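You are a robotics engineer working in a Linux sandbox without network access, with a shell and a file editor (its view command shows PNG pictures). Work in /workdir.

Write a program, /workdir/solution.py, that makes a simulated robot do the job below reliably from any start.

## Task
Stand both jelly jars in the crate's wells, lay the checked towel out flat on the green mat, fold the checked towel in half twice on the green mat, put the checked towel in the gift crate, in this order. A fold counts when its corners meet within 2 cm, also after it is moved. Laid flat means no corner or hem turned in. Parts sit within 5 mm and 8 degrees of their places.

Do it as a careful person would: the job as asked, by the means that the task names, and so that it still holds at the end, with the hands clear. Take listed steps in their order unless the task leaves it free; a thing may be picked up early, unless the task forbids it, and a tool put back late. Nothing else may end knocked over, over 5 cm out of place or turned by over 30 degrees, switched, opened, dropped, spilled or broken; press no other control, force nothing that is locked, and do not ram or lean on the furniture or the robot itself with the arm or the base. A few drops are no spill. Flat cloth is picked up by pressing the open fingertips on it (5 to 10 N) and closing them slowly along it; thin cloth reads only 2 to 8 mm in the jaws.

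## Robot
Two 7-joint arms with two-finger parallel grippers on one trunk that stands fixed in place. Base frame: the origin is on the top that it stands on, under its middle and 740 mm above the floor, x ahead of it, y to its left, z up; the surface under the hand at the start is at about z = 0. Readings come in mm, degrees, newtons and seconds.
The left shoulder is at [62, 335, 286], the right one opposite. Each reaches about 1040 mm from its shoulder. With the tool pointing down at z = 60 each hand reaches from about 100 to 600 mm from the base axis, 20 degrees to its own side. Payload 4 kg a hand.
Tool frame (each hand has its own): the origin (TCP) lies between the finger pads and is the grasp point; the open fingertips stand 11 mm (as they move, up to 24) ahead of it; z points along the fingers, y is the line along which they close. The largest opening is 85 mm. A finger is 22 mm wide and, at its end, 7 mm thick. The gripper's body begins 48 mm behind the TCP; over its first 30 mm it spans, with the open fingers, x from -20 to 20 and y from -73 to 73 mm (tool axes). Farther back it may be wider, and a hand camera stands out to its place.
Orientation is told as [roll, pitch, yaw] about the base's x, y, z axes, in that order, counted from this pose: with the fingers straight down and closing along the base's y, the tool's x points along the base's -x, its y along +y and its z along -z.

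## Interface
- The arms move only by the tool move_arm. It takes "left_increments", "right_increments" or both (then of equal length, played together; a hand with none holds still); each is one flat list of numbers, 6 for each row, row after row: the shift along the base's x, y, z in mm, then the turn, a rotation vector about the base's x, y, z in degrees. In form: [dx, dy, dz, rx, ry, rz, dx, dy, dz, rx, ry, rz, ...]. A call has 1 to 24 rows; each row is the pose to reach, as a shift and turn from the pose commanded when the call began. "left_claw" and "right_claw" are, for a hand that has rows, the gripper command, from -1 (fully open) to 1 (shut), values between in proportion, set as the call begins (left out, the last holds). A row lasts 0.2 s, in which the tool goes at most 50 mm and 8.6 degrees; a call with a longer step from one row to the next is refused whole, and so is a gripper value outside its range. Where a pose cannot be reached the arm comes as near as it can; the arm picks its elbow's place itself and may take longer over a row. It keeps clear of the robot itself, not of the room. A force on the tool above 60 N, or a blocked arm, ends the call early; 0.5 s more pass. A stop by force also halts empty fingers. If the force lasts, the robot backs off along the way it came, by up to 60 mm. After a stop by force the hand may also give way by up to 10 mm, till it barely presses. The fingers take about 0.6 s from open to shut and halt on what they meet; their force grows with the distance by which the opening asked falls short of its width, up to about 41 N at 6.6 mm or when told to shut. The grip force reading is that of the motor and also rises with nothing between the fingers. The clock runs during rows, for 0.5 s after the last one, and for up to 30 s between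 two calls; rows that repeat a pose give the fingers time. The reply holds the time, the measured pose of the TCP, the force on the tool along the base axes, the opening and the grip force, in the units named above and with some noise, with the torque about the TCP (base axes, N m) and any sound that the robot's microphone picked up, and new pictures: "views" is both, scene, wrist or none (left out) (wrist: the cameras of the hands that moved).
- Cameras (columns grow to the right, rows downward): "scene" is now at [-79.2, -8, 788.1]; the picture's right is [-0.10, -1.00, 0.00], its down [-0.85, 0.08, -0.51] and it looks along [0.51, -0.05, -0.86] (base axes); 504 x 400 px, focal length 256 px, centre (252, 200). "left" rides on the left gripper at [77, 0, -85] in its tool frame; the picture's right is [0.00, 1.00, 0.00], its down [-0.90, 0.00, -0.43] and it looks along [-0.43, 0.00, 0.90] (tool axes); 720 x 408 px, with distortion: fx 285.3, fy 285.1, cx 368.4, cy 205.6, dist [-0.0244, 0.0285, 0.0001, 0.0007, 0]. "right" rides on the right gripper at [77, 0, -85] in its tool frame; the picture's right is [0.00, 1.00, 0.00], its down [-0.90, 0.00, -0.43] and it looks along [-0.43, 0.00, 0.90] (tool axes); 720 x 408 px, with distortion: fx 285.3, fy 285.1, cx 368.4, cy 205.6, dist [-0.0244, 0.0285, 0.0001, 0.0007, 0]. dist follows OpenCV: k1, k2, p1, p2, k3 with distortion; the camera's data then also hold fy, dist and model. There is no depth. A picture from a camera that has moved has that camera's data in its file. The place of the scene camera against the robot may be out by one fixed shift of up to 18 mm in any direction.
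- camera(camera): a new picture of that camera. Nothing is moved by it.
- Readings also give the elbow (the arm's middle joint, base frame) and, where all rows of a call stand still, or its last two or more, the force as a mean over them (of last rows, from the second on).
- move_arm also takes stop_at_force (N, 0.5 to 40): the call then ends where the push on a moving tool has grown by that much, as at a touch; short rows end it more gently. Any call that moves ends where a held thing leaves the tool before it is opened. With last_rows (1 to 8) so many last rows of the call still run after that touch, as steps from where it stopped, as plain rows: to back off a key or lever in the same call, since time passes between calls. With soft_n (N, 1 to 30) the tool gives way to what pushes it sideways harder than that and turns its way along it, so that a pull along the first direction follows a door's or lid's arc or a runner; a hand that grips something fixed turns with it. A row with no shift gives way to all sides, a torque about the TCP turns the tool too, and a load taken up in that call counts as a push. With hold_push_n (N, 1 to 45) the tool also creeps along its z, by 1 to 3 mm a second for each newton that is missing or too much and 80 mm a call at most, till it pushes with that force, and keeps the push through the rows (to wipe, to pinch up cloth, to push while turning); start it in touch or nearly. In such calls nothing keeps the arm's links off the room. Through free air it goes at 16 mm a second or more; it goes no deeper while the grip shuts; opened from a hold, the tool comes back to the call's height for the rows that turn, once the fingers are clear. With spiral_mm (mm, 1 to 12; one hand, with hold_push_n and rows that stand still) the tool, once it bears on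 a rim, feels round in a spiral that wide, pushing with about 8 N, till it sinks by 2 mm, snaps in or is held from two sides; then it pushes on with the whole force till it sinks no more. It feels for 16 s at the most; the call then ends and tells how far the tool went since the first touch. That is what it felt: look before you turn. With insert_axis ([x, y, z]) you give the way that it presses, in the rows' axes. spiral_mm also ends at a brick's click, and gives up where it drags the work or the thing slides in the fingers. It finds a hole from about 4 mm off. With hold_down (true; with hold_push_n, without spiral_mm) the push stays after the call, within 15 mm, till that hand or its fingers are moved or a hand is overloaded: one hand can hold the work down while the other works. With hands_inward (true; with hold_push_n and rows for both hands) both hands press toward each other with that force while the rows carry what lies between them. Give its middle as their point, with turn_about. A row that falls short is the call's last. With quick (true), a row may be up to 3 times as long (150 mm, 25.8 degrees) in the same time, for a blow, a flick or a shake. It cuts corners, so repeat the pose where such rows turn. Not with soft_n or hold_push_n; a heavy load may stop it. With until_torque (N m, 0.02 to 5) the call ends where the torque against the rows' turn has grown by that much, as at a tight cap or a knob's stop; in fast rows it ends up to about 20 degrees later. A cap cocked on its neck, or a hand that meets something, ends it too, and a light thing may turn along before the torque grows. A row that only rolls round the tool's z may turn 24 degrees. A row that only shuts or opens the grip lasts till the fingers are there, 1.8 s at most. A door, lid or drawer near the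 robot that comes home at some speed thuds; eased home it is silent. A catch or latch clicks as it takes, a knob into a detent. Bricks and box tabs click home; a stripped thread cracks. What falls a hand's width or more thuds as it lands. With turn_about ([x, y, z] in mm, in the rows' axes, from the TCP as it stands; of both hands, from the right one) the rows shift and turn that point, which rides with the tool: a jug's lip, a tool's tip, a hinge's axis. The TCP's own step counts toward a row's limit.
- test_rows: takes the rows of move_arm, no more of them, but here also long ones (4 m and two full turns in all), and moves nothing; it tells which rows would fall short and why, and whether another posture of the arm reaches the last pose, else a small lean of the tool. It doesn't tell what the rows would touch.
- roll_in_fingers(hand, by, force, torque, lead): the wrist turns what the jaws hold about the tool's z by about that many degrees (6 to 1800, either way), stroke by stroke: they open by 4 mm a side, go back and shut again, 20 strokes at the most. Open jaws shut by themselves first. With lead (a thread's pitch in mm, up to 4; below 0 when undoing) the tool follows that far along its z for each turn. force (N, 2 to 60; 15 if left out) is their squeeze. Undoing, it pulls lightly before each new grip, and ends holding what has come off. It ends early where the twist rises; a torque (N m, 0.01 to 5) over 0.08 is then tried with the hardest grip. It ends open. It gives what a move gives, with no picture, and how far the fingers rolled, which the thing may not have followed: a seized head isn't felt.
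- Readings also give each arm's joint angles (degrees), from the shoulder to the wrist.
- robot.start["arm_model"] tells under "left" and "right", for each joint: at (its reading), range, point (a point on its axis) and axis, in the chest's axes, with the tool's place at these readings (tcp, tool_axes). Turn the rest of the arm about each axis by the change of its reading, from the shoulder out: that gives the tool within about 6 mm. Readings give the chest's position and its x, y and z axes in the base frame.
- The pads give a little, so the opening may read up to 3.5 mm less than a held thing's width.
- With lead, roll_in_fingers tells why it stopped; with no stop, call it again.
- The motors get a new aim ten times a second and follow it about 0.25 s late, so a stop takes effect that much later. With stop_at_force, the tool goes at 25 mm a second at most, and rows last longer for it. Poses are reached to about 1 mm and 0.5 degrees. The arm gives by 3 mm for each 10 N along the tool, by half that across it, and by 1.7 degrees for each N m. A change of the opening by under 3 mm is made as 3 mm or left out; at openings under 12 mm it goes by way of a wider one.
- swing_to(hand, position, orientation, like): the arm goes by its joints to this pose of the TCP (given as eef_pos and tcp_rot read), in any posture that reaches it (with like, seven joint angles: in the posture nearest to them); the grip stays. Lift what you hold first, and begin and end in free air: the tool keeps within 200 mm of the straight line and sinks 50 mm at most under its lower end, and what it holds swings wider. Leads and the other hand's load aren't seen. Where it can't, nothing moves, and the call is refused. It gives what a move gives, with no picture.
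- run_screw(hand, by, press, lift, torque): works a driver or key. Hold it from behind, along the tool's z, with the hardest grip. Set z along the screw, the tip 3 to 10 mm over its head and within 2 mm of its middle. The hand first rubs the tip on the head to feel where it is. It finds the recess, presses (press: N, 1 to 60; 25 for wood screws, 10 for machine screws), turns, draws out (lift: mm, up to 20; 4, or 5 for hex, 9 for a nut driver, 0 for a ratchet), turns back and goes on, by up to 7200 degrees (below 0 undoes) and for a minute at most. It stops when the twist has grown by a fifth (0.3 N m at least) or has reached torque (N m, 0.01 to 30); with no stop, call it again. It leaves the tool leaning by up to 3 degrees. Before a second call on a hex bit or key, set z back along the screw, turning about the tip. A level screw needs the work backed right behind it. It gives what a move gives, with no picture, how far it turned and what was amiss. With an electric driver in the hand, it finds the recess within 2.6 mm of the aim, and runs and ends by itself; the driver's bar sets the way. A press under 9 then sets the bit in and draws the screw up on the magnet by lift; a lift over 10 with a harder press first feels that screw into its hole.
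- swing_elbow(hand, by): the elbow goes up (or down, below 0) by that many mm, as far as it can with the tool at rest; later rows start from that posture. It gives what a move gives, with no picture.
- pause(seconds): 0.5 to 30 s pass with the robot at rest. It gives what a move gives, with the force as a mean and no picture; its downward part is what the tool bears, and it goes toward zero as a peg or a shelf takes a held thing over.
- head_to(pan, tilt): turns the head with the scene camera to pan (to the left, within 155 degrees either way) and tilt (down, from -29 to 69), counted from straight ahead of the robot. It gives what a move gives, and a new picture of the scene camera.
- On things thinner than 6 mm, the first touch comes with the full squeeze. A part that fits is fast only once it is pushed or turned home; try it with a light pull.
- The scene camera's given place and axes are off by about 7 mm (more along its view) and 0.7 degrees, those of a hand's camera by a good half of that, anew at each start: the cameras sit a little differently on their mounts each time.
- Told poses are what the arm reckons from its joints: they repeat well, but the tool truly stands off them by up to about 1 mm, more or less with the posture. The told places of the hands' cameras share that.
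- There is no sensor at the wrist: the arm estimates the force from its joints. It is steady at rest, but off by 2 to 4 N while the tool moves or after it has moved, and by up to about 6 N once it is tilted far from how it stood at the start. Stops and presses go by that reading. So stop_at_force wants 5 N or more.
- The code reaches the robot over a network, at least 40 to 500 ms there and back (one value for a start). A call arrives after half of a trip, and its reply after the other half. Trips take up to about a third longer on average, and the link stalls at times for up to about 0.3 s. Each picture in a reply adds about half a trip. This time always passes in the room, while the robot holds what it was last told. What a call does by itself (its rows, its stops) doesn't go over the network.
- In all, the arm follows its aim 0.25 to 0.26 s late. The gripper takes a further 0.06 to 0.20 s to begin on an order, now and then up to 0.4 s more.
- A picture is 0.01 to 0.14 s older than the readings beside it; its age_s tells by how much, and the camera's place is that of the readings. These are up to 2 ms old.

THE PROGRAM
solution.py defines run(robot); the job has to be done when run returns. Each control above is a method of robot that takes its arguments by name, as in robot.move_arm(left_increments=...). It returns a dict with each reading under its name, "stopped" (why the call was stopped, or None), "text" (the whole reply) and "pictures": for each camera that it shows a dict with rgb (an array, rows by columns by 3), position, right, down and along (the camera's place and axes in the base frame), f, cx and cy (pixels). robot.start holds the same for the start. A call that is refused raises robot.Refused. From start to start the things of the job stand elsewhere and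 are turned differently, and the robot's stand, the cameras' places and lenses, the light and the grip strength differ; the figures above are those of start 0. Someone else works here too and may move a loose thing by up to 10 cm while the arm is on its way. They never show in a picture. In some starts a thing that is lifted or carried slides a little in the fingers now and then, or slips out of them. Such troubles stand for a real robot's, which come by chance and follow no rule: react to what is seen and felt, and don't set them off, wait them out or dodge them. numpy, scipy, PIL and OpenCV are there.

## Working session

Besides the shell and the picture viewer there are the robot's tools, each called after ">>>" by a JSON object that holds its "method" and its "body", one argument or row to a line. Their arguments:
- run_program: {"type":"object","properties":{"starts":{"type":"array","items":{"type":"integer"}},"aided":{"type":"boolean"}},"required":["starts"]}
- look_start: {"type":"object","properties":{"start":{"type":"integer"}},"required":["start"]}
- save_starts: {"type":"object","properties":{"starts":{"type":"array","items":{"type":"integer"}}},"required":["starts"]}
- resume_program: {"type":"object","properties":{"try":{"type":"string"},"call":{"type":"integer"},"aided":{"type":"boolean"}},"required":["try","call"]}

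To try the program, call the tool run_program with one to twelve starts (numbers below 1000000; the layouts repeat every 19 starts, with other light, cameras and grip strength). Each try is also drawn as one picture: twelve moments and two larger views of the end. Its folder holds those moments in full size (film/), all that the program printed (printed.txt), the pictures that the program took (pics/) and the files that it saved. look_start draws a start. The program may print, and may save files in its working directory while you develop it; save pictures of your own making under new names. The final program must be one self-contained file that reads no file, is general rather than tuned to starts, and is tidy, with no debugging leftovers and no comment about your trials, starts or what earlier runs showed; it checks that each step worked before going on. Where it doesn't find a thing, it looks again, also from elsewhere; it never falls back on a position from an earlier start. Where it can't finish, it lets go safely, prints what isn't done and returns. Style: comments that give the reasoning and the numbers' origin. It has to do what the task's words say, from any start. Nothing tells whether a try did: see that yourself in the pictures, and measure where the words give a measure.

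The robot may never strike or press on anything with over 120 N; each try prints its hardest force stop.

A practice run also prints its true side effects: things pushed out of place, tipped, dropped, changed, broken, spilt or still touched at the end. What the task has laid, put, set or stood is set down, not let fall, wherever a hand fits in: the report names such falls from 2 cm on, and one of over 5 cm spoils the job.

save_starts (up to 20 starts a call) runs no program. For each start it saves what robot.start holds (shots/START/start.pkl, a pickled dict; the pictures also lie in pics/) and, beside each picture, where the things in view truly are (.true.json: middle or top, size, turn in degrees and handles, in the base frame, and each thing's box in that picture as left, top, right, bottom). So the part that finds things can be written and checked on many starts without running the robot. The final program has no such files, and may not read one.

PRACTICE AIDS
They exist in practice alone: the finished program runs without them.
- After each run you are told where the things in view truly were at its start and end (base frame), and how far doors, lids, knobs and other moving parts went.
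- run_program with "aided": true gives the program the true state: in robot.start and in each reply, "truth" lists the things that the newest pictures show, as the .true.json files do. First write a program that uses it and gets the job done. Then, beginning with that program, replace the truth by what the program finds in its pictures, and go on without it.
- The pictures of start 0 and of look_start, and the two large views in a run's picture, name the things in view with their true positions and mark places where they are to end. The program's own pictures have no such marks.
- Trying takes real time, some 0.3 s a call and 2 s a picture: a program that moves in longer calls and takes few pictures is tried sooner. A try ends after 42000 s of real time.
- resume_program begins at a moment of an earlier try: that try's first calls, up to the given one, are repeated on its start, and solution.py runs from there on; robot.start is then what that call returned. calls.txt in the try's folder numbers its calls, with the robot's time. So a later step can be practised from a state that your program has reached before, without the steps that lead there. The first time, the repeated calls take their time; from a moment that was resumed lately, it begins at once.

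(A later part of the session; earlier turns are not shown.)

```bash
cd /workdir; ls; wc -l src/*.py; cat src/00_head.py src/10_view.py
```

```text
__pycache__
dev
pics
runs
shots
solution.py
src
start0
view
   55 src/00_head.py
  248 src/10_view.py
    2 src/15_kinds.py
  298 src/20_towel.py
  200 src/30_arms.py
  161 src/40_bench.py
  140 src/50_jars.py
  382 src/60_cloth.py
  311 src/65_fold.py
   39 src/70_run.py
 1836 total
"""Stand two jars in the crate's wells, spread the towel on the mat, fold it twice
and lay it in the crate. Lengths are in mm, angles in degrees, all in the base frame."""

import itertools

import cv2
import numpy as np
from scipy import ndimage
from scipy.optimize import least_squares
from scipy.spatial.transform import Rotation


class Box:
    """A kind of rectangular thing: its size, and the mix in which it stands out
    from the grey table by at least twice `contrast`."""

    def __init__(self, size, height, mix, contrast):
        self.size, self.height, self.mix, self.contrast = np.array(size), height, mix, contrast


WORK_AREA = ((0, -750), (800, 600))
FINGER_SHADOWS = [np.array([
    (232, 242), (278, 242), (278, 305), (232, 400), (505, 400), (452, 305), (452, 242), (498, 242),
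    (545, 305), (600, 322), (720, 385), (720, 408), (0, 408), (0, 385), (130, 322), (185, 305)])]
LABEL_RADIUS, LID_RADIUS = 21.0, 25.5

PERIOD = 36.0

HEM_PHASE = 13.7
TOWEL_LONG, TOWEL_SHORT = 436.0, 297.0
STRIPE_DEPTHS = np.array([TOWEL_LONG, TOWEL_SHORT]) / 2 % PERIOD + PERIOD / 4

NEAR_RIGHT, FAR_RIGHT, FAR_LEFT, NEAR_LEFT = range(4)

HANDS = ("left", "right")
SIDE = {"left": 1, "right": -1}
FINGERS_DOWN = np.diag([-1.0, 1, -1])
FINGER = 23.0
WRIST = 310.0
CAMERA = np.array([77.0, 0, -85])
CAMERA_TILT = 25.5
NEAREST, FARTHEST = 272.0, 700.0
OPEN = 85.0
TRAVEL = 140.0

JAR_RADIUS, JAR_HEIGHT, JAR_GRASP = 28.0, 82.0, 41.0
JAR_SLIDE = 30.0
CRATE_FLOOR = 5.0
WELLS = np.array([(136.5, -67), (136.5, 67)])
BAY_MIDDLE, BAY_SIZE = np.array([-34.0, 0]), np.array([267.0, 196])


class Setback(Exception):
    """A step did not come off; the message says what was seen or felt."""

# ---------------------------------------------------------------- pictures

def unit(v):
    v = np.asarray(v, float)
    return v / (np.linalg.norm(v, axis=-1, keepdims=True) + 1e-12)


def heading(degrees):
    return np.array([np.cos(np.radians(degrees)), np.sin(np.radians(degrees))])


def bearing(v):
    return np.degrees(np.arctan2(v[1], v[0]))


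def left_of(v):
    return np.asarray(v)[..., ::-1] * [-1, 1]


def dist(a, b):
    return np.linalg.norm(np.subtract(a, b), axis=-1)


def at_height(xy, z):
    xy = np.asarray(xy, float)
    return np.concatenate([xy, np.broadcast_to(z, xy.shape[:-1])[..., None]], -1)


def placed(pose, local):
    """Table points from points in the frame of a thing at pose (x, y, turn)."""
    along = heading(pose[2])
    return pose[:2] + np.asarray(local, float) @ [along, left_of(along)]


def local_to(pose, xy):
    along = heading(pose[2])
    return (np.asarray(xy, float) - pose[:2]) @ np.array([along, left_of(along)]).T


def wrapped(degrees, middle=0):
    return (degrees - middle + 180) % 360 - 180 + middle


def disc(radius):
    return cv2.getStructuringElement(cv2.MORPH_ELLIPSE, (2 * int(radius) + 1,) * 2)


def blur(image, sigma):
    return cv2.GaussianBlur(np.asarray(image, np.float32), (0, 0), sigma)


class View:
    """A picture and its camera. Colours are compared as logarithms of channel
    ratios, which shadows and exposure leave alone."""

    def __init__(self, picture, camera, mount=np.zeros(6)):
        self.camera = camera
        self.told_place = np.array(picture["position"], float)
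        self.told_axes = np.array([picture[k] for k in ("right", "down", "along")], float)
        self.focal = np.array([picture["f"], picture.get("fy", picture["f"])])
        self.centre = np.array([picture["cx"], picture["cy"]])
        self.lens = list(picture.get("dist", [0.0] * 5))
        self.rgb = np.asarray(picture["rgb"], np.float32)
        self.clear = np.ones(self.rgb.shape[:2], np.float32)
        if camera != "scene":
            for finger in FINGER_SHADOWS:
                cv2.fillPoly(self.clear, [finger], 0.0)
        self.set_mount(mount)

    def set_mount(self, mount):
        """Correct the told pose by a shift (mm) and turn (degrees) in camera axes."""
        self.place = self.told_place + mount[:3] @ self.told_axes
        self.axes = Rotation.from_rotvec(mount[3:], degrees=True).as_matrix() @ self.told_axes

    def pixels(self, points):
        ray = (points - self.place) @ self.axes.T
        x, y = np.moveaxis(ray[..., :2] / np.maximum(ray[..., 2:], 1.0), -1, 0)
        k1, k2, p1, p2, k3 = self.lens
        r = np.minimum(x * x + y * y, 4.0)
        radial = 1 + r * (k1 + r * (k2 + r * k3))
        return self.centre + self.focal * np.stack(
            [x * radial + 2 * p1 * x * y + p2 * (r + 2 * x * x),
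             y * radial + 2 * p2 * x * y + p1 * (r + 2 * y * y)], -1)

    def sample(self, points):
        """The colours at a 2-D array of base points, and which of them are in sight."""
        uv = self.pixels(points).astype(np.float32)
        rgb = cv2.remap(self.rgb, uv, None, cv2.INTER_LINEAR, borderMode=cv2.BORDER_REPLICATE)
        return rgb, cv2.remap(self.clear, uv, None, cv2.INTER_LINEAR) > 0.99


def log_ratio(rgb, over, under):
    # The offset keeps the grain of dark pixels from looking like colour.
    return np.log((rgb[..., over] + 6) / (rgb[..., under] + 6))


def share(rgb, mix):
    """A mix of the channels relative to the brightness."""
    return rgb @ np.float32(mix) / (rgb.mean(-1) + 6)


class Plan:
    """A view redrawn as seen from straight above on the plane at height z;
    columns run along x and rows along y."""

    def __init__(self, view, low, high, z, step):
        self.low, self.step = np.array(low, float), step
        xs, ys = (np.arange(a, b, step) for a, b in zip(low, high))
        self.xy = np.stack(np.meshgrid(xs, ys), -1)
        self.rgb, self.seen = view.sample(at_height(self.xy, z))

    def read(self, image, xy):
        index = (np.asarray(xy) - self.low) / self.step
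        flat = ndimage.map_coordinates(np.asarray(image, np.float32),
                                       index.reshape(-1, 2).T[::-1], order=1)
        return flat.reshape(index.shape[:-1])

    def inside(self, pose, size):
        return (np.abs(local_to(pose, self.xy)) < np.asarray(size) / 2).all(-1)


# ---------------------------------------------------------------- mat, crate and jars

def find_box(view, kind):
    """The rough pose of the mat or the crate: a patch of its size and colour
    with another colour all round it. None if there is none in the picture."""
    plan = Plan(view, *WORK_AREA, kind.height / 2, 5.0)
    tone = share(plan.rgb, kind.mix)
    vote = np.where(plan.seen, np.clip(tone / kind.contrast - 1, -1, 1), 0)
    reach = np.arange(-70, 71) * plan.step
    grid = np.stack(np.meshgrid(reach, reach), -1)
    best, pose = 0.8, None
    for turn in range(-45, 46, 5):
        out = np.abs(grid @ np.array([heading(turn), left_of(heading(turn))]).T) - kind.size / 2
        patch, border = out.max(-1) < 0, np.abs(out.max(-1) - 20) < 12
        score = cv2.filter2D(vote, -1, patch / patch.sum() - border / border.sum(),
                             borderType=cv2.BORDER_CONSTANT)
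        if score.max() > best:
            best, pose = score.max(), np.r_[plan.xy.reshape(-1, 2)[score.argmax()], turn]
    return pose


def box_outline(kind):
    """Points along a box's upper outer edge in its own frame, and their outward normals."""
    points, normals = [], []
    for normal in np.array([[1.0, 0], [0, 1], [-1, 0], [0, -1]]):
        half = np.abs(left_of(normal)) @ kind.size / 2 - 12
        run = np.arange(-half, half, 8.0)[:, None]
        points += list(normal * kind.size / 2 + run * left_of(normal))
        normals += [normal] * len(run)
    return np.array(points), np.array(normals)


def find_steps(view, mix, points, outward, z, reach, least):
    """How far along `outward` from each point a mix of the channels drops most
    steeply, and whether it drops there by the share `least` of the brightness."""
    offsets = np.arange(-reach - 4, reach + 4.1, 0.5)
    rgb, seen = view.sample(at_height(points[:, None] + offsets[:, None] * outward[:, None], z))
    level = ndimage.gaussian_filter1d(rgb @ np.float32(mix), 2, axis=1)
    drop = level[:, :-10] - level[:, 10:]
    # The centre of the slope, unlike its peak, stays put in a grainy picture.
    slope = np.maximum(-np.gradient(level, axis=1), 0) ** 2
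    slope *= np.abs(np.arange(len(offsets)) - 5 - drop.argmax(1)[:, None]) <= 6
    good = seen.all(1) & (drop.max(1) > least * rgb.mean((1, 2)))
    return slope @ offsets / (slope.sum(1) + 1e-9), good


def fit_boxes(views, boxes, mounts=None):
    """Refine the poses in `boxes` (kind: pose) on their outlines in the views and,
    if `mounts` is given, the hand cameras' mounting errors with them: seen from
    opposite sides, a mounting error shifts an outline in opposite directions.
    Returns for each box how many points fit to a pixel, in the direction that has fewer."""
    kinds, cameras = list(boxes), list(mounts or {})

    def unpack(x):
        for i, kind in enumerate(kinds):
            boxes[kind] = x[3 * i:3 * i + 3].copy()
        for camera, mount in zip(cameras, x[3 * len(kinds):].reshape(-1, 6)):
            mounts[camera] = mount.copy()
        for view in views:
            if view.camera in cameras:
                view.set_mount(mounts[view.camera])

    def misfits(x):
        unpack(x)
        return [((view.pixels(at_height(placed(boxes[kind], local), z)) - found) * across).sum(-1)
                for view, kind, local, z, found, across in edges]

    def residuals(x):
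        # The cameras are told to within about 4 mm and 0.4 degrees.
        prior = x[3 * len(kinds):].reshape(-1, 6) / [3, 3, 5, 0.4, 0.4, 0.4]
        misfit = np.concatenate(misfits(x))
        return np.r_[misfit / (1 + (misfit / slack) ** 2) ** 0.35, prior.ravel()]

    x = np.concatenate([boxes[k] for k in kinds] + [mounts[c] for c in cameras])
    for reach, slack in ((22, 4.0), (8, 1.0), (4, 0.5)):
        edges = []
        for view, kind in itertools.product(views, kinds):
            local, normals = box_outline(kind)
            points = placed(boxes[kind], local)
            outward = placed(boxes[kind], normals) - boxes[kind][:2]
            # Where the camera sees a wall from outside, the outline is that wall's foot.
            z = kind.height * (((view.place[:2] - points) * outward).sum(1) < 0)
            shift, good = find_steps(view, kind.mix, points, outward, z[:, None], reach, kind.contrast)
            found = points + shift[:, None] * outward
            uv = view.pixels(at_height(found, z))
            across = left_of(unit(view.pixels(at_height(found + left_of(outward), z)) - uv))
            edges.append((view, kind, local[good], z[good], uv[good], across[good]))
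        if sum(len(edge[2]) for edge in edges) < 20:
            return dict.fromkeys(kinds, 0)
        x = least_squares(residuals, x, x_scale="jac", max_nfev=15).x
    fitting = {kind: np.zeros(2) for kind in kinds}
    for (_, kind, local, *_), misfit in zip(edges, misfits(x)):
        fitting[kind] += (np.abs(local[np.abs(misfit) < 1]) == kind.size / 2).sum(0)
    return {kind: counts.min() for kind, counts in fitting.items()}


def find_lids(view, low, high, z):
    """The centres of the jar lids at height z: a white label in a gold ring. Glare
    can bleach part of the ring, and there the white ends at the lid's edge instead."""
    plan = Plan(view, low, high, z, 2.0)
    yellow = share(plan.rgb, (0.5, 0.5, -1))
    x, y = np.meshgrid(*[np.arange(-15, 16) * plan.step] * 2)
    radius, sector = np.hypot(x, y), (np.arctan2(y, x) / np.pi * 4) // 1 % 8
    gold = []
    for k in range(8):
        ring = (sector == k) & (radius > LABEL_RADIUS) & (radius < LID_RADIUS)
        label = (sector == k) & (np.abs(radius - LABEL_RADIUS + 6) < 3)
        gold.append(cv2.filter2D(yellow, -1, ring / ring.sum() - label / label.sum()))
    gold = np.sort(gold, 0)
    score = np.minimum(gold, 0.4).mean(0) * (gold[0] > -0.1)
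    score *= cv2.erode(plan.seen.astype(np.uint8), disc(13))
    spokes = heading(np.arange(0, 360, 7.5)).T
    nudges = np.stack(np.meshgrid(*[np.arange(-6, 6.1, 0.25)] * 2), -1).reshape(-1, 1, 2)
    lids = []
    for centre in plan.xy[(score > 0.12) & (score == cv2.dilate(score, disc(15)))]:
        for _ in range(2):
            start = centre + (LABEL_RADIUS + 2) * spokes
            shift, good = find_steps(view, (-0.2, 0, 1), start, spokes, z, 5, 0.1)
            radii = dist(start + shift[:, None] * spokes, centre + nudges)
            off = np.minimum(np.abs(radii - LABEL_RADIUS), np.abs(radii - LID_RADIUS) + 0.2)
            best = (np.minimum(off, 1.5) ** 2 * good).sum(1).argmin()
            centre = centre + nudges[best, 0]
        if (good & (off[best] < 1.2)).mean() > 0.65 and all(dist(centre, c) > 30 for c in lids):
            lids.append(centre)
    return lids
```

```bash
cd /workdir; cat src/30_arms.py src/50_jars.py
```

```text
# ---------------------------------------------------------------- moving the arms

def hand_pose(xy, z, yaw, lean=(0, 0)):
    """A pose is the place of the shut fingertips, the hand's yaw, and how far the
    wrist leans from upright towards x and y. The fingers close across the yaw's heading."""
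    return np.array([xy[0], xy[1], z, yaw, lean[0], lean[1]], float)


def shifted(pose, by=(0, 0), z=None):
    return hand_pose(pose[:2] + by, pose[2] if z is None else z, pose[3], pose[4:])


def tool_frame(pose):
    lean = Rotation.from_rotvec([-pose[5], pose[4], 0], degrees=True)
    axes = (lean * Rotation.from_euler("z", pose[3], degrees=True)).as_matrix() @ FINGERS_DOWN
    return pose[:3] - FINGER * axes[:, 2], axes


def camera_pose(xy, z, yaw, pitch):
    """The pose that puts a hand's camera at a place; at CAMERA_TILT it looks straight down."""
    pose = hand_pose((0, 0), 0, yaw, pitch * heading(yaw))
    tcp, axes = tool_frame(pose)
    pose[:3] = np.r_[xy, z] - tcp - axes @ CAMERA
    return pose


def wrist_offset(hand, pose):
    """The way from the shoulder to the wrist, whose length the elbow limits."""
    lean = np.radians(np.hypot(*pose[4:]))
    up = np.r_[np.sin(lean) * unit(pose[4:]), np.cos(lean)]
    return pose[:3] + (FINGER + WRIST) * up - (62, 335 * SIDE[hand], 286)


def in_reach(hand, pose, margin=6):
    span = np.linalg.norm(wrist_offset(hand, pose))
    return NEAREST + margin < span < FARTHEST - margin


def leaned_into_reach(hand, pose):
    pose = pose.copy()
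    while not in_reach(hand, pose, 0) and np.hypot(*pose[4:]) < 55:
        offset = wrist_offset(hand, pose)
        step = unit(offset[:2]) * (0.5 if np.linalg.norm(offset) < 2 * NEAREST else -0.5)
        pose[4:] += step
        if step @ offset[:2] < 0 and np.linalg.norm(offset[:2]) < 50:
            break
    return pose


def level_pose(hand, xy, z, yaw):
    """The most upright pose in reach that keeps both fingertips level, or None.
    Leaning far towards the camera's side would lower the camera onto the table."""
    for lean in sorted(range(-24 - int(z / 2.5), 46), key=abs):
        pose = hand_pose(xy, z, yaw, lean * heading(yaw))
        if in_reach(hand, pose):
            return pose
    return None


def gap_between(poses):
    """The room between the two hands, each taken as the balls of HAND_HULL."""
    left, right = (tcp + HAND_HULL[:, :3] @ axes.T for tcp, axes in map(tool_frame, poses.values()))
    return (dist(left[:, None], right) - HAND_HULL[:, 3:] - HAND_HULL[:, 3]).min()


def subdivided(ways, step, turn):
    """Waypoints (hands by points by 6) with points put in between, in step for all hands."""
    points = [ways[:, 0]]
    for a, b in zip(np.moveaxis(ways[:, :-1], 1, 0), np.moveaxis(ways[:, 1:], 1, 0)):
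        angle = np.abs(b[:, 3] - a[:, 3]) + dist(a[:, 4:], b[:, 4:])
        count = int(max(dist(a[:, :3], b[:, :3]).max() / step, angle.max() / turn)) + 1
        points += list(np.linspace(a, b, count + 1)[1:])
    return np.stack(points, 1)


def increments(frames, origin):
    """Rows for the robot. Turns are counted on past half a circle, so that the
    way from row to row is the short one."""
    rows, last = [], np.zeros(3)
    for tcp, axes in frames:
        turn = Rotation.from_matrix(axes @ origin[1].T).as_rotvec(degrees=True)
        last = min(turn, turn - 360 * unit(turn), key=lambda option: dist(option, last))
        rows += [*(tcp - origin[0]), *last]
    return [float(value) for value in rows]


HAND_HULL = np.array([(0, 0, z, 48) for z in range(-90, -340, -40)]
                     + [(0, y, -55, 25) for y in (-42, 0, 42)] + [(75, 0, -95, 30)], float)
ELBOW_OUT = {"left": [-10, 25, -45, 90, 18, 75, 55], "right": [-45, 25, -50, 90, 22, 75, 55]}


class Arms:
    """Moves the hands along paths: a dict that gives a list of poses for each hand."""

    def __init__(self, robot):
        self.robot, self.reading = robot, robot.start

    def frame(self, hand):
        turn = Rotation.from_euler("xyz", self.reading[hand + "_tcp_rot"], degrees=True)
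        return np.array(self.reading[hand + "_eef_pos"], float), turn.as_matrix() @ FINGERS_DOWN

    def pose(self, hand):
        tcp, axes = self.frame(hand)
        tip, up = tcp + FINGER * axes[:, 2], -axes[:, 2]
        lean = unit(up[:2]) * np.degrees(np.arccos(min(up[2], 1)))
        upright = Rotation.from_rotvec([lean[1], -lean[0], 0], degrees=True).apply(-axes[:, 0])
        return hand_pose(tip, tip[2], wrapped(bearing(upright), 130 * SIDE[hand]), lean)

    def width(self, hand):
        return self.reading[hand + "_grip_width"]

    def force(self, hand):
        return self.reading[hand + "_contact_force"][2]

    def rows(self, paths, step, turn):
        """The poses of each hand row by row, leaned where the arm needs it."""
        count = max(map(len, paths.values())) + 1
        ways = [[self.pose(hand), *path] for hand, path in paths.items()]
        ways = subdivided(np.array([way + way[-1:] * (count - len(way)) for way in ways]), step, turn)
        for hand, way in zip(paths, ways):
            way[1:] = np.reshape([leaned_into_reach(hand, pose) for pose in way[1:]], (-1, 6))
        return dict(zip(paths, subdivided(ways, step, turn)[:, 1:]))

    def can_follow(self, paths):
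        step = 120
        while max(map(len, (rows := self.rows(paths, step, step / 2)).values())) > 24:
            step *= 1.3
        try:
            reply = self.robot.test_rows(**{
                hand + "_increments": increments(map(tool_frame, way), self.frame(hand))
                for hand, way in rows.items()})
        except self.robot.Refused:
            return False
        return "fall short" not in reply["text"]

    def move(self, paths, openings=None, step=45, rest=0, views=None, **options):
        """Follow the paths, at most `step` mm a row, then stand for `rest` rows. The
        openings are set at the outset. Returns False where a guarded move is stopped."""
        rows = self.rows({hand: path or [self.pose(hand)] for hand, path in paths.items()}, step, 8.2)
        frames = {hand: [tool_frame(pose) for pose in [*way, *way[-1:].repeat(rest, 0)]]
                  for hand, way in rows.items()}
        origins = {hand: self.frame(hand) for hand in paths}
        for hand, opening in (openings or {}).items():
            options[hand + "_claw"] = 1 - 2 * opening / OPEN
        count = max(map(len, frames.values()))
        for first in range(0, count, 24):
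            for hand, way in frames.items():
                options[hand + "_increments"] = increments(way[first:first + 24], origins[hand])
                origins[hand] = way[first:first + 24][-1]
            if views and first + 24 >= count:
                options["views"] = views
            self.reading = self.robot.move_arm(**options)
            if self.reading["stopped"] and not ("hold_push_n" in options and "left the tool" in self.reading["stopped"]):
                if "stop_at_force" in options:
                    return False
                raise Setback(self.reading["stopped"])
        if "hold_push_n" not in options:
            for hand, way in rows.items():
                # The first move after a press ends a few mm off in height.
                if (np.abs(self.pose(hand) - way[-1]) > (8, 8, 15, 6, 6, 6)).any():
                    raise Setback(f"the {hand} hand fell short")
        return True

    def press(self, hands, force, **options):
        """Creep down until each hand bears on what is below it. The push outlasts the call."""
        for _ in range(3):
            self.move(dict.fromkeys(hands, []), rest=5, hold_push_n=force, **options)
            if all(self.force(hand) > force - 2 for hand in hands):
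                return

    def try_move(self, *args, **options):
        """For the way out of a setback, where a further stop is no reason to stay."""
        try:
            return self.move(*args, **options)
        except (Setback, self.robot.Refused):
            return False

    def swing(self, hand, pose):
        """Go to a pose with the elbow up and outward. Rows let it drift, in the end
        into the other arm's way or round behind the shoulder."""
        tcp, axes = tool_frame(pose)
        turn = Rotation.from_matrix(axes @ FINGERS_DOWN).as_euler("xyz", degrees=True)
        drift = np.subtract(self.reading[hand + "_joint angles"], ELBOW_OUT[hand])[:3]
        if dist(tcp, self.frame(hand)[0]) > 10 or np.abs(drift).max() > 30:
            try:
                self.reading = self.robot.swing_to(hand=hand, position=tcp.tolist(),
                                                   orientation=turn.tolist(), like=ELBOW_OUT[hand])
            except self.robot.Refused:
                self.try_move(self.over({hand: pose}))

    def over(self, poses):
        """Paths that rise clear of jars and cloth, cross over and come down to the poses."""
        paths = {}
        for hand, pose in poses.items():
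            start, end = (shifted(p, z=max(p[2], TRAVEL)) for p in (self.pose(hand), pose))
            # The turn is over before the hands come close to each other.
            paths[hand] = [start, np.r_[0.3 * start[:3] + 0.7 * end[:3], end[3:]], end, pose]
        return paths


# ---------------------------------------------------------------- the jars

class Jars:
    """Stands the jars in the wells with the left hand."""

    def __init__(self, bench):
        self.bench, self.arms = bench, bench.arms

    def lids_in(self, view, z=JAR_HEIGHT):
        return find_lids(view, *WORK_AREA, z)

    def take_stock(self):
        """The numbers of the wells that have no jar in them, and the loose jars' places."""
        bench = self.bench
        first = bench.look_at_crate()
        wells = placed(bench.crate, WELLS)
        seated = self.lids_in(first, JAR_HEIGHT + CRATE_FLOOR)
        # A jar has 3 mm of play in its well; one that stands on the rim seems far further off.
        empty = [i for i, well in enumerate(wells) if all(dist(well, lid) > 7 for lid in seated)]
        filled = np.delete(wells, empty, 0)
        loose = []
        for view in itertools.chain([first], bench.search("left") if empty else []):
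            loose += [lid for lid in self.lids_in(view)
                      if all(dist(lid, known) > 30 for known in [*filled, *loose])]
            if len(loose) >= len(empty):
                break
        return empty, loose

    def stand_both(self):
        for _ in range(7):
            empty, loose = self.take_stock()
            if not empty:
                return
            if not loose:
                break
            wells = placed(self.bench.crate, WELLS)
            jar = min(loose, key=lambda place: dist(place, wells[empty[0]]))
            others = [p for p in loose if p is not jar] + list(np.delete(wells, empty, 0))
            try:
                self.pick(jar, others)
                self.seat(empty[0], others)
            except Setback as setback:
                print("Trying a jar again:", setback)
            self.let_go()
        raise Setback("a jar is not in its well")

    def grasp_pose(self, jar, others):
        """The hand faces the shoulder unless that brings a finger close to another jar."""
        facing = 180 + bearing(jar - (62, 335))
        options = []
        for yaw in (facing + np.array([0, -30, 30, -60, 60, -90, 90])).clip(40, 250):
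            pose = level_pose("left", jar, JAR_GRASP, yaw)
            fingers = jar + np.outer([-55, 55], left_of(heading(yaw)))
            room = min([dist(fingers, other).min() for other in others] + [JAR_RADIUS + 35])
            if pose is not None:
                # It is the pads, not the leaning fingers' tips, that go round the jar's axis.
                pose[:2] += jar - tool_frame(pose)[0][:2]
                options.append((np.hypot(*pose[4:]) / 4 - room, len(options), pose))
        if not options:
            raise Setback("a jar is out of reach")
        return min(options)[2]

    def pick(self, jar, others):
        """Come down over the jar by stages and look at each, as it may have been moved."""
        arms = self.arms
        # The open tips stand 12 mm short of the shut ones, so at `close` they are 16 mm over the lid.
        high, near, close = 260, 160, JAR_HEIGHT + 4
        height, dazzled = near, False
        for _ in range(9):
            pose = shifted(self.grasp_pose(jar, others), z=height)
            arms.move({"left": [pose]} if height == close else arms.over({"left": pose}),
                      {"left": OPEN}, rest=1, views="wrist")
            lids = [lid for lid in self.lids_in(self.bench.view("left")) if dist(lid, jar) < 125
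                    and all(dist(lid, other) > 25 for other in others)]
            if not lids:
                if height == high:
                    break
                # From close by, glare can hide the lid; the next look tells if it is still there.
                height, dazzled = (near, True) if height == close else (high, dazzled)
                continue
            lid = min(lids, key=lambda place: dist(place, jar))
            moved, jar = dist(lid, jar), lid
            if moved < 8 and (height == close or dazzled):
                return self.grasp(self.grasp_pose(jar, others))
            height = close if moved < 25 else near
        raise Setback("the jar is not where it was seen")

    def grasp(self, pose):
        self.arms.move({"left": [shifted(pose, z=JAR_HEIGHT + 2)]})
        if not self.arms.move({"left": [pose]}, stop_at_force=12):
            raise Setback("the fingers met something on the way down")
        self.arms.move({"left": []}, {"left": 0}, rest=3)
        self.check_grip()

    def holds(self):
        return abs(self.arms.width("left") - 2 * JAR_RADIUS) < 7

    def check_grip(self):
        if not self.holds():
            raise Setback("the jar is not between the fingers")

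    def seat(self, number, others):
        arms, bench = self.arms, self.bench
        start, width = arms.pose("left"), arms.width("left")
        well = placed(bench.crate, WELLS[number])
        way = np.linspace(start[:2], well, 40)
        crowded = any(dist(way, other).min() < 75 for other in others)
        clearance = (JAR_HEIGHT + CRATE_FLOOR if crowded else CRATE.height) + JAR_SLIDE

        def above(place, z):
            # The lean is kept, in the hand's own frame, so that the jar stays upright.
            turn = 180 + bench.crate[2] - start[3]
            pivot = np.array([0, 0, turn])
            grip = placed(pivot, start[:2] - tool_frame(start)[0][:2])
            return hand_pose(place + grip, start[2] + z, start[3] + turn, placed(pivot, start[4:]))

        arms.move({"left": [shifted(start, z=start[2] + clearance)]}, step=30)
        self.check_grip()
        arms.move({"left": [above(well, clearance)]}, step=25)
        # The jaws centre the jar across the well, but along the fingers it may sit askew.
        for nudge in (0, -3.5, 3.5):
            self.check_grip()
            aim = well + nudge * heading(bench.crate[2])
            arms.move({"left": [above(aim, CRATE.height + JAR_SLIDE)]}, rest=1)
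            arms.move({"left": [above(aim, CRATE_FLOOR - 8)]}, step=8, stop_at_force=8)
            # The jar is narrower at the top, so the jaws tell when it has slid down in them.
            slid = arms.width("left") < width - 1.5
            if arms.pose("left")[2] - start[2] < CRATE.height - (3 if slid else 17):
                return
            arms.move({"left": [above(aim, CRATE.height + JAR_SLIDE)]})
        arms.move({"left": [above(well, clearance), shifted(start, z=start[2] + clearance)]}, step=25)
        raise Setback("the jar does not go into its well")

    def let_go(self):
        """Stand a jar that is still held on whatever is below it, open, and rise."""
        arms = self.arms
        if self.holds() and arms.pose("left")[2] > JAR_GRASP + CRATE_FLOOR + 3:
            arms.try_move({"left": [shifted(arms.pose("left"), z=JAR_GRASP - 4)]}, step=8, stop_at_force=8)
        arms.try_move({"left": []}, {"left": 78}, rest=2)
        arms.try_move({"left": [shifted(arms.pose("left"), z=TRAVEL)]})
```

```bash
cd /workdir; cat src/15_kinds.py src/40_bench.py src/70_run.py; cat dev/build.sh dev/b4.py; ls dev
```

```text
MAT = Box((390.0, 540.0), 2.0, (-0.6, 1, -0.4), 0.1)
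CRATE = Box((347.0, 208.0), 40.0, (1, 0, -1), 0.3)
# ---------------------------------------------------------------- looking around

class Bench:
    """What is known of the table: the poses of mat and crate and the cameras' errors."""

    def __init__(self, arms):
        self.arms = arms
        self.mounts = {hand: np.zeros(6) for hand in HANDS}
        self.boxes, self.edge = {}, None

    @property
    def mat(self):
        return self.boxes[MAT]

    @property
    def crate(self):
        return self.boxes[CRATE]

    def view(self, camera):
        return View(self.arms.reading["pictures"][camera], camera, self.mounts.get(camera, np.zeros(6)))

    def look(self, poses):
        arms, openings = self.arms, dict.fromkeys(poses, OPEN)
        if not arms.try_move(arms.over(poses), openings, rest=1, views="wrist"):
            self.park()
            arms.move(arms.over(poses), openings, rest=1, views="wrist")
        return {hand: self.view(hand) for hand in poses}

    def parked(self, hand):
        """A pose high over the hand's own side, out of the other one's way and sight."""
        y = self.mat[1] + 130 if MAT in self.boxes else 0
        return hand_pose((420, y + 290 * SIDE[hand]), 260, 90 * SIDE[hand])

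    def aside(self):
        """A pose of the left hand that leaves the crate to the right one."""
        return hand_pose(self.crate[:2] + (130, 340), 300, 90)

    def park(self):
        for hand in HANDS:
            self.arms.swing(hand, self.parked(hand))

    def search(self, hand):
        """Views of a hand's half of the table from ever new places."""
        other, = set(HANDS) - {hand}
        for x, y in ((330, 280), (540, 280), (540, 40), (330, 40), (330, 480), (520, 480)):
            eye = camera_pose((x, y * SIDE[hand]), 430, 90 * SIDE[hand], 10)
            yield self.look({hand: eye, other: self.parked(other)})[hand]

    def find(self, kind, views, hand):
        """Take a box's pose from the first view in which its outline fits, looking on if need be."""
        for view in itertools.chain(views, self.search(hand)):
            if kind in self.boxes and self.refit(kind, self.boxes[kind], view):
                return
            if self.refit(kind, find_box(view, kind), view):
                return
        raise Setback("the mat or the crate is nowhere to be seen")

    def refit(self, kind, guess, view):
        # Outline points are 8 mm apart, so this asks for 10 cm of edge in each direction.
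        fresh = {kind: guess}
        if guess is None or fit_boxes([view], fresh)[kind] < 12:
            return False
        self.boxes.update(fresh)
        return True

    def survey(self):
        """Find mat and crate, then see each from the opposite side to correct the cameras."""
        self.park()
        views = self.look({hand: camera_pose((390, 270 * SIDE[hand]), 470, 0, 22) for hand in HANDS})
        self.find(MAT, [views["right"], views["left"]], "right")
        self.find(CRATE, [views["left"], views["right"]], "left")
        again = self.look({"left": camera_pose(self.crate[:2] + (150, 10), 380, 180, 8),
                           "right": camera_pose(self.mat[:2] + (170, -60), 380, -180, 8)})
        fitting = fit_boxes([*views.values(), *again.values()], self.boxes, self.mounts)
        self.find_edge([again["right"], views["right"]])
        note("survey", list(fitting.values()), self.mat, self.crate, self.mounts, self.edge)

    def find_edge(self, views):
        """Where, across the mat, the table ends on the right: its grey gives way to the brown floor."""
        guess = -MAT.size[1] / 2 - 48
        points = placed(self.mat, [(x, guess) for x in range(0, 190, 8)])
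        outward = np.tile(heading(self.mat[2] - 90), (len(points), 1))
        for view in itertools.chain(views, self.search("right")):
            shift, good = find_steps(view, (-1, 0, 1), points, outward, 0, 36, 0.1)
            if good.sum() > 10 and np.subtract(*np.percentile(shift[good], (75, 25))) < 3:
                self.edge = guess - np.median(shift[good])
                return
        raise Setback("the table's edge is nowhere to be seen")

    def look_at_crate(self):
        """A view of the crate, which is found anew in it, as it may have been moved."""
        eye = camera_pose(placed(self.crate, (150, 60)), 420, 180, 12)
        view = self.look({"left": eye, "right": self.parked("right")})["left"]
        self.find(CRATE, [view], "left")
        return view

    def look_in_bay(self):
        """What lies of the towel in the crate. From here the bay just fits between the picture's top and the fingers."""
        bay = np.r_[placed(self.crate, BAY_MIDDLE), self.crate[2]]
        view = self.look({"right": camera_pose(placed(bay, (32, 0)), 315, bay[2], 20), "left": self.aside()})["right"]
        return TowelInBay(view, bay[:2], CRATE_FLOOR + 8, bay)

    def clear_of_crate(self, pose):
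        """Whether fingertips, gripper body and camera stay off the crate and its jars."""
        tcp, axes = tool_frame(pose)
        hull = [(0, y, FINGER) for y in (-30, 30)] + [(0, y, -48) for y in (-73, 73)]
        hull += [(CAMERA[0] + 15, y, CAMERA[2] + 15) for y in (-45, 0, 45)]
        points = tcp + np.array(hull) @ axes.T
        local = local_to(self.crate, points[:, :2])
        on_crate = (np.abs(local) < CRATE.size / 2 + 18).all(1) & (points[:, 2] < CRATE.height + 12)
        on_jar = (dist(local[:, None], WELLS).min(1) < JAR_RADIUS + 25) & (points[:, 2] < JAR_HEIGHT + 20)
        return not (on_crate | on_jar).any()

    def framing(self, hand, points):
        """The lowest camera pose that shows the points between the picture's top and the fingers."""
        options = []
        for turn, pitch in itertools.product((0, 90, 180), (26, 20, 12, 4, -4)):
            yaw = turn * SIDE[hand]
            local = local_to(np.array([0, 0, yaw]), points)
            low, high = local.min(0), local.max(0)
            top, bottom = np.tan(np.radians(np.array([-34, 6.5]) + CAMERA_TILT - pitch))
            height = max((high - low)[0] / (bottom - top), (high - low)[1] / 2.1, 340)
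            place = placed(np.array([0, 0, yaw]), (low[0] - top * height, (low + high)[1] / 2))
            pose = camera_pose(place, height, yaw, pitch)
            cost = height + 0.4 * abs(yaw - self.arms.pose(hand)[3]) + 1.5 * (26 - pitch)
            cramped = wrist_offset(hand, pose)[0] < 80 or not in_reach(hand, pose)
            options.append((cost + 1000 * cramped, len(options), pose))
        for _, _, pose in sorted(options):
            if self.arms.can_follow(self.arms.over({hand: pose, "left": self.parked("left")})):
                return pose
        raise Setback("no camera can be brought over the towel")

    def towel_in(self, view, centre, z):
        """The crate's wood and the floor beside the table have much the towel's colour."""
        floor = np.r_[placed(self.mat, (0, self.edge - 500)), self.mat[2]], (2000, 1000)
        return Towel(view, centre, z, [(self.crate, CRATE.size + 24), floor])

    def look_at_towel(self, expected, z=3.0):
        """The towel, whole, where the points `expected` say or wherever else it lies."""
        elsewhere = self.search("right")
        for _ in range(8):
            if expected is None:
                view, centre = next(elsewhere, None), self.mat[:2] + (150, 0)
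                if view is None:
                    break
            else:
                view = self.look({"right": self.framing("right", expected),
                                  "left": self.parked("left")})["right"]
                centre = np.mean(expected, 0)
            towel = self.towel_in(view, centre, z)
            if towel.area < 0.05 * TOWEL_LONG * TOWEL_SHORT:
                expected = None
            elif towel.cut.any() or expected is None:
                beyond = towel.line - left_of(towel.tangent) * np.where(towel.cut, 70, 25)[:, None]
                expected = beyond
            else:
                self.park()
                return towel
        raise Setback("the towel is nowhere to be seen whole")


PRESS, TAUT = 7, 7
FOLD_MIDDLE = 8.0
V = {"grip": (18, 35, 90, 50, None), "lays": 30, "aside1": 3, "end by": 5, "end out": 6, "square": 15, "rounds": 5}
DEV_VIEWS = DEV_SCENE = None


def note(*words):
    pass


def fold_into_crate(cloth):
    """Spread, fold and stow the towel; whatever does not come off is begun anew from wherever it then lies."""
    bench = cloth.bench
    expected = placed(bench.mat, [(x, y) for x in (110, 460) for y in (-250, 130)])
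    for rounds_left in reversed(range(V["rounds"])):
        folder = Folder(cloth, cloth.spread(expected))
        try:
            for step in (folder.fold_lengthwise, folder.fold_across, folder.draw_to_edge, folder.stow):
                step()
            return
        except Setback as setback:
            if not rounds_left:
                raise
            print("Beginning the towel again:", setback)
            expected = cloth.let_go() or step == folder.stow and cloth.clear_bay() or folder.towel.line


def run(robot):
    bench = Bench(Arms(robot))
    jars, cloth = Jars(bench), Cloth(bench)
    try:
        bench.survey()
        jars.stand_both()
        fold_into_crate(cloth)
        bench.park()
        jars.stand_both()
    except Setback as setback:
        print("Not done:", setback)
    cloth.let_go()
#!/bin/bash
# build.sh [setup file]: with a setup file, a development build
cd /workdir
if [ -n "$1" ]; then cat src/*.py dev/draw.py dev/hook.py $1 > solution.py; else cat src/*.py > solution.py; fi
python3 -m py_compile solution.py && wc -l solution.py
def setup(k):
    global DEV_VIEWS, DEV_SCENE
    DEV_VIEWS, DEV_SCENE = "wrist", None
    _S["cap"] = 5300
_stow = Folder.stow
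def stow(self):
    _S["cap"] += 400
    try: _stow(self)
    finally:
        c = np.array(_S["truth"]["checked towel"]["own_corners"], float); _S["sum"].append(f"END {dist(c[:, None], c).max():.0f}")
Folder.stow = stow
_reach = Folder.check_reach
def check_reach(self, *a):
    try: _reach(self, *a)
    except Setback: _S["sum"].append("REACH?")
Folder.check_reach = check_reach
b1.py
b2.py
b3.py
b4.py
brief.sh
build.sh
cl.py
draw.py
ds.py
e1.py
e2.py
e3.py
e4.py
folds.py
hook.py
kin.py
last.sh
lays.py
lg.py
lock
m4.py
mock.py
mock2.py
mont.py
old_towel.py
ov.py
ov2.py
res.sh
s5.py
s6.py
s7.py
s8.py
s9.py
s_tmp.py
seq.py
short.sh
show.sh
slides.py
src_031
src_037
src_045
src_065
src_085
src_087
src_old
stows.py
taut.py
tbay.py
tbay2.py
tbay3.py
tcal.py
tcal2.py
tcorner.py
tedge.py
tflat.py
tflat2.py
tlid.py
tm.py
tq.py
trank.py
tseat.py
tseg.py
tsq.py
tstripe.py
ttow.py
var.py
vl.py
w0.py
w1.py
w10.py
w2.py
w3.py
w4.py
w5.py
w6lib.py
w7.py
w8.py
w9.py
w9lib.py
x10.py
x11.py
x12.py
x13.py
x8.py
x9.py
xlib.py
y1.py
y1b.py
y2.py
y3.py
ylib.py
z1.py
z2.py
zoom.py
```

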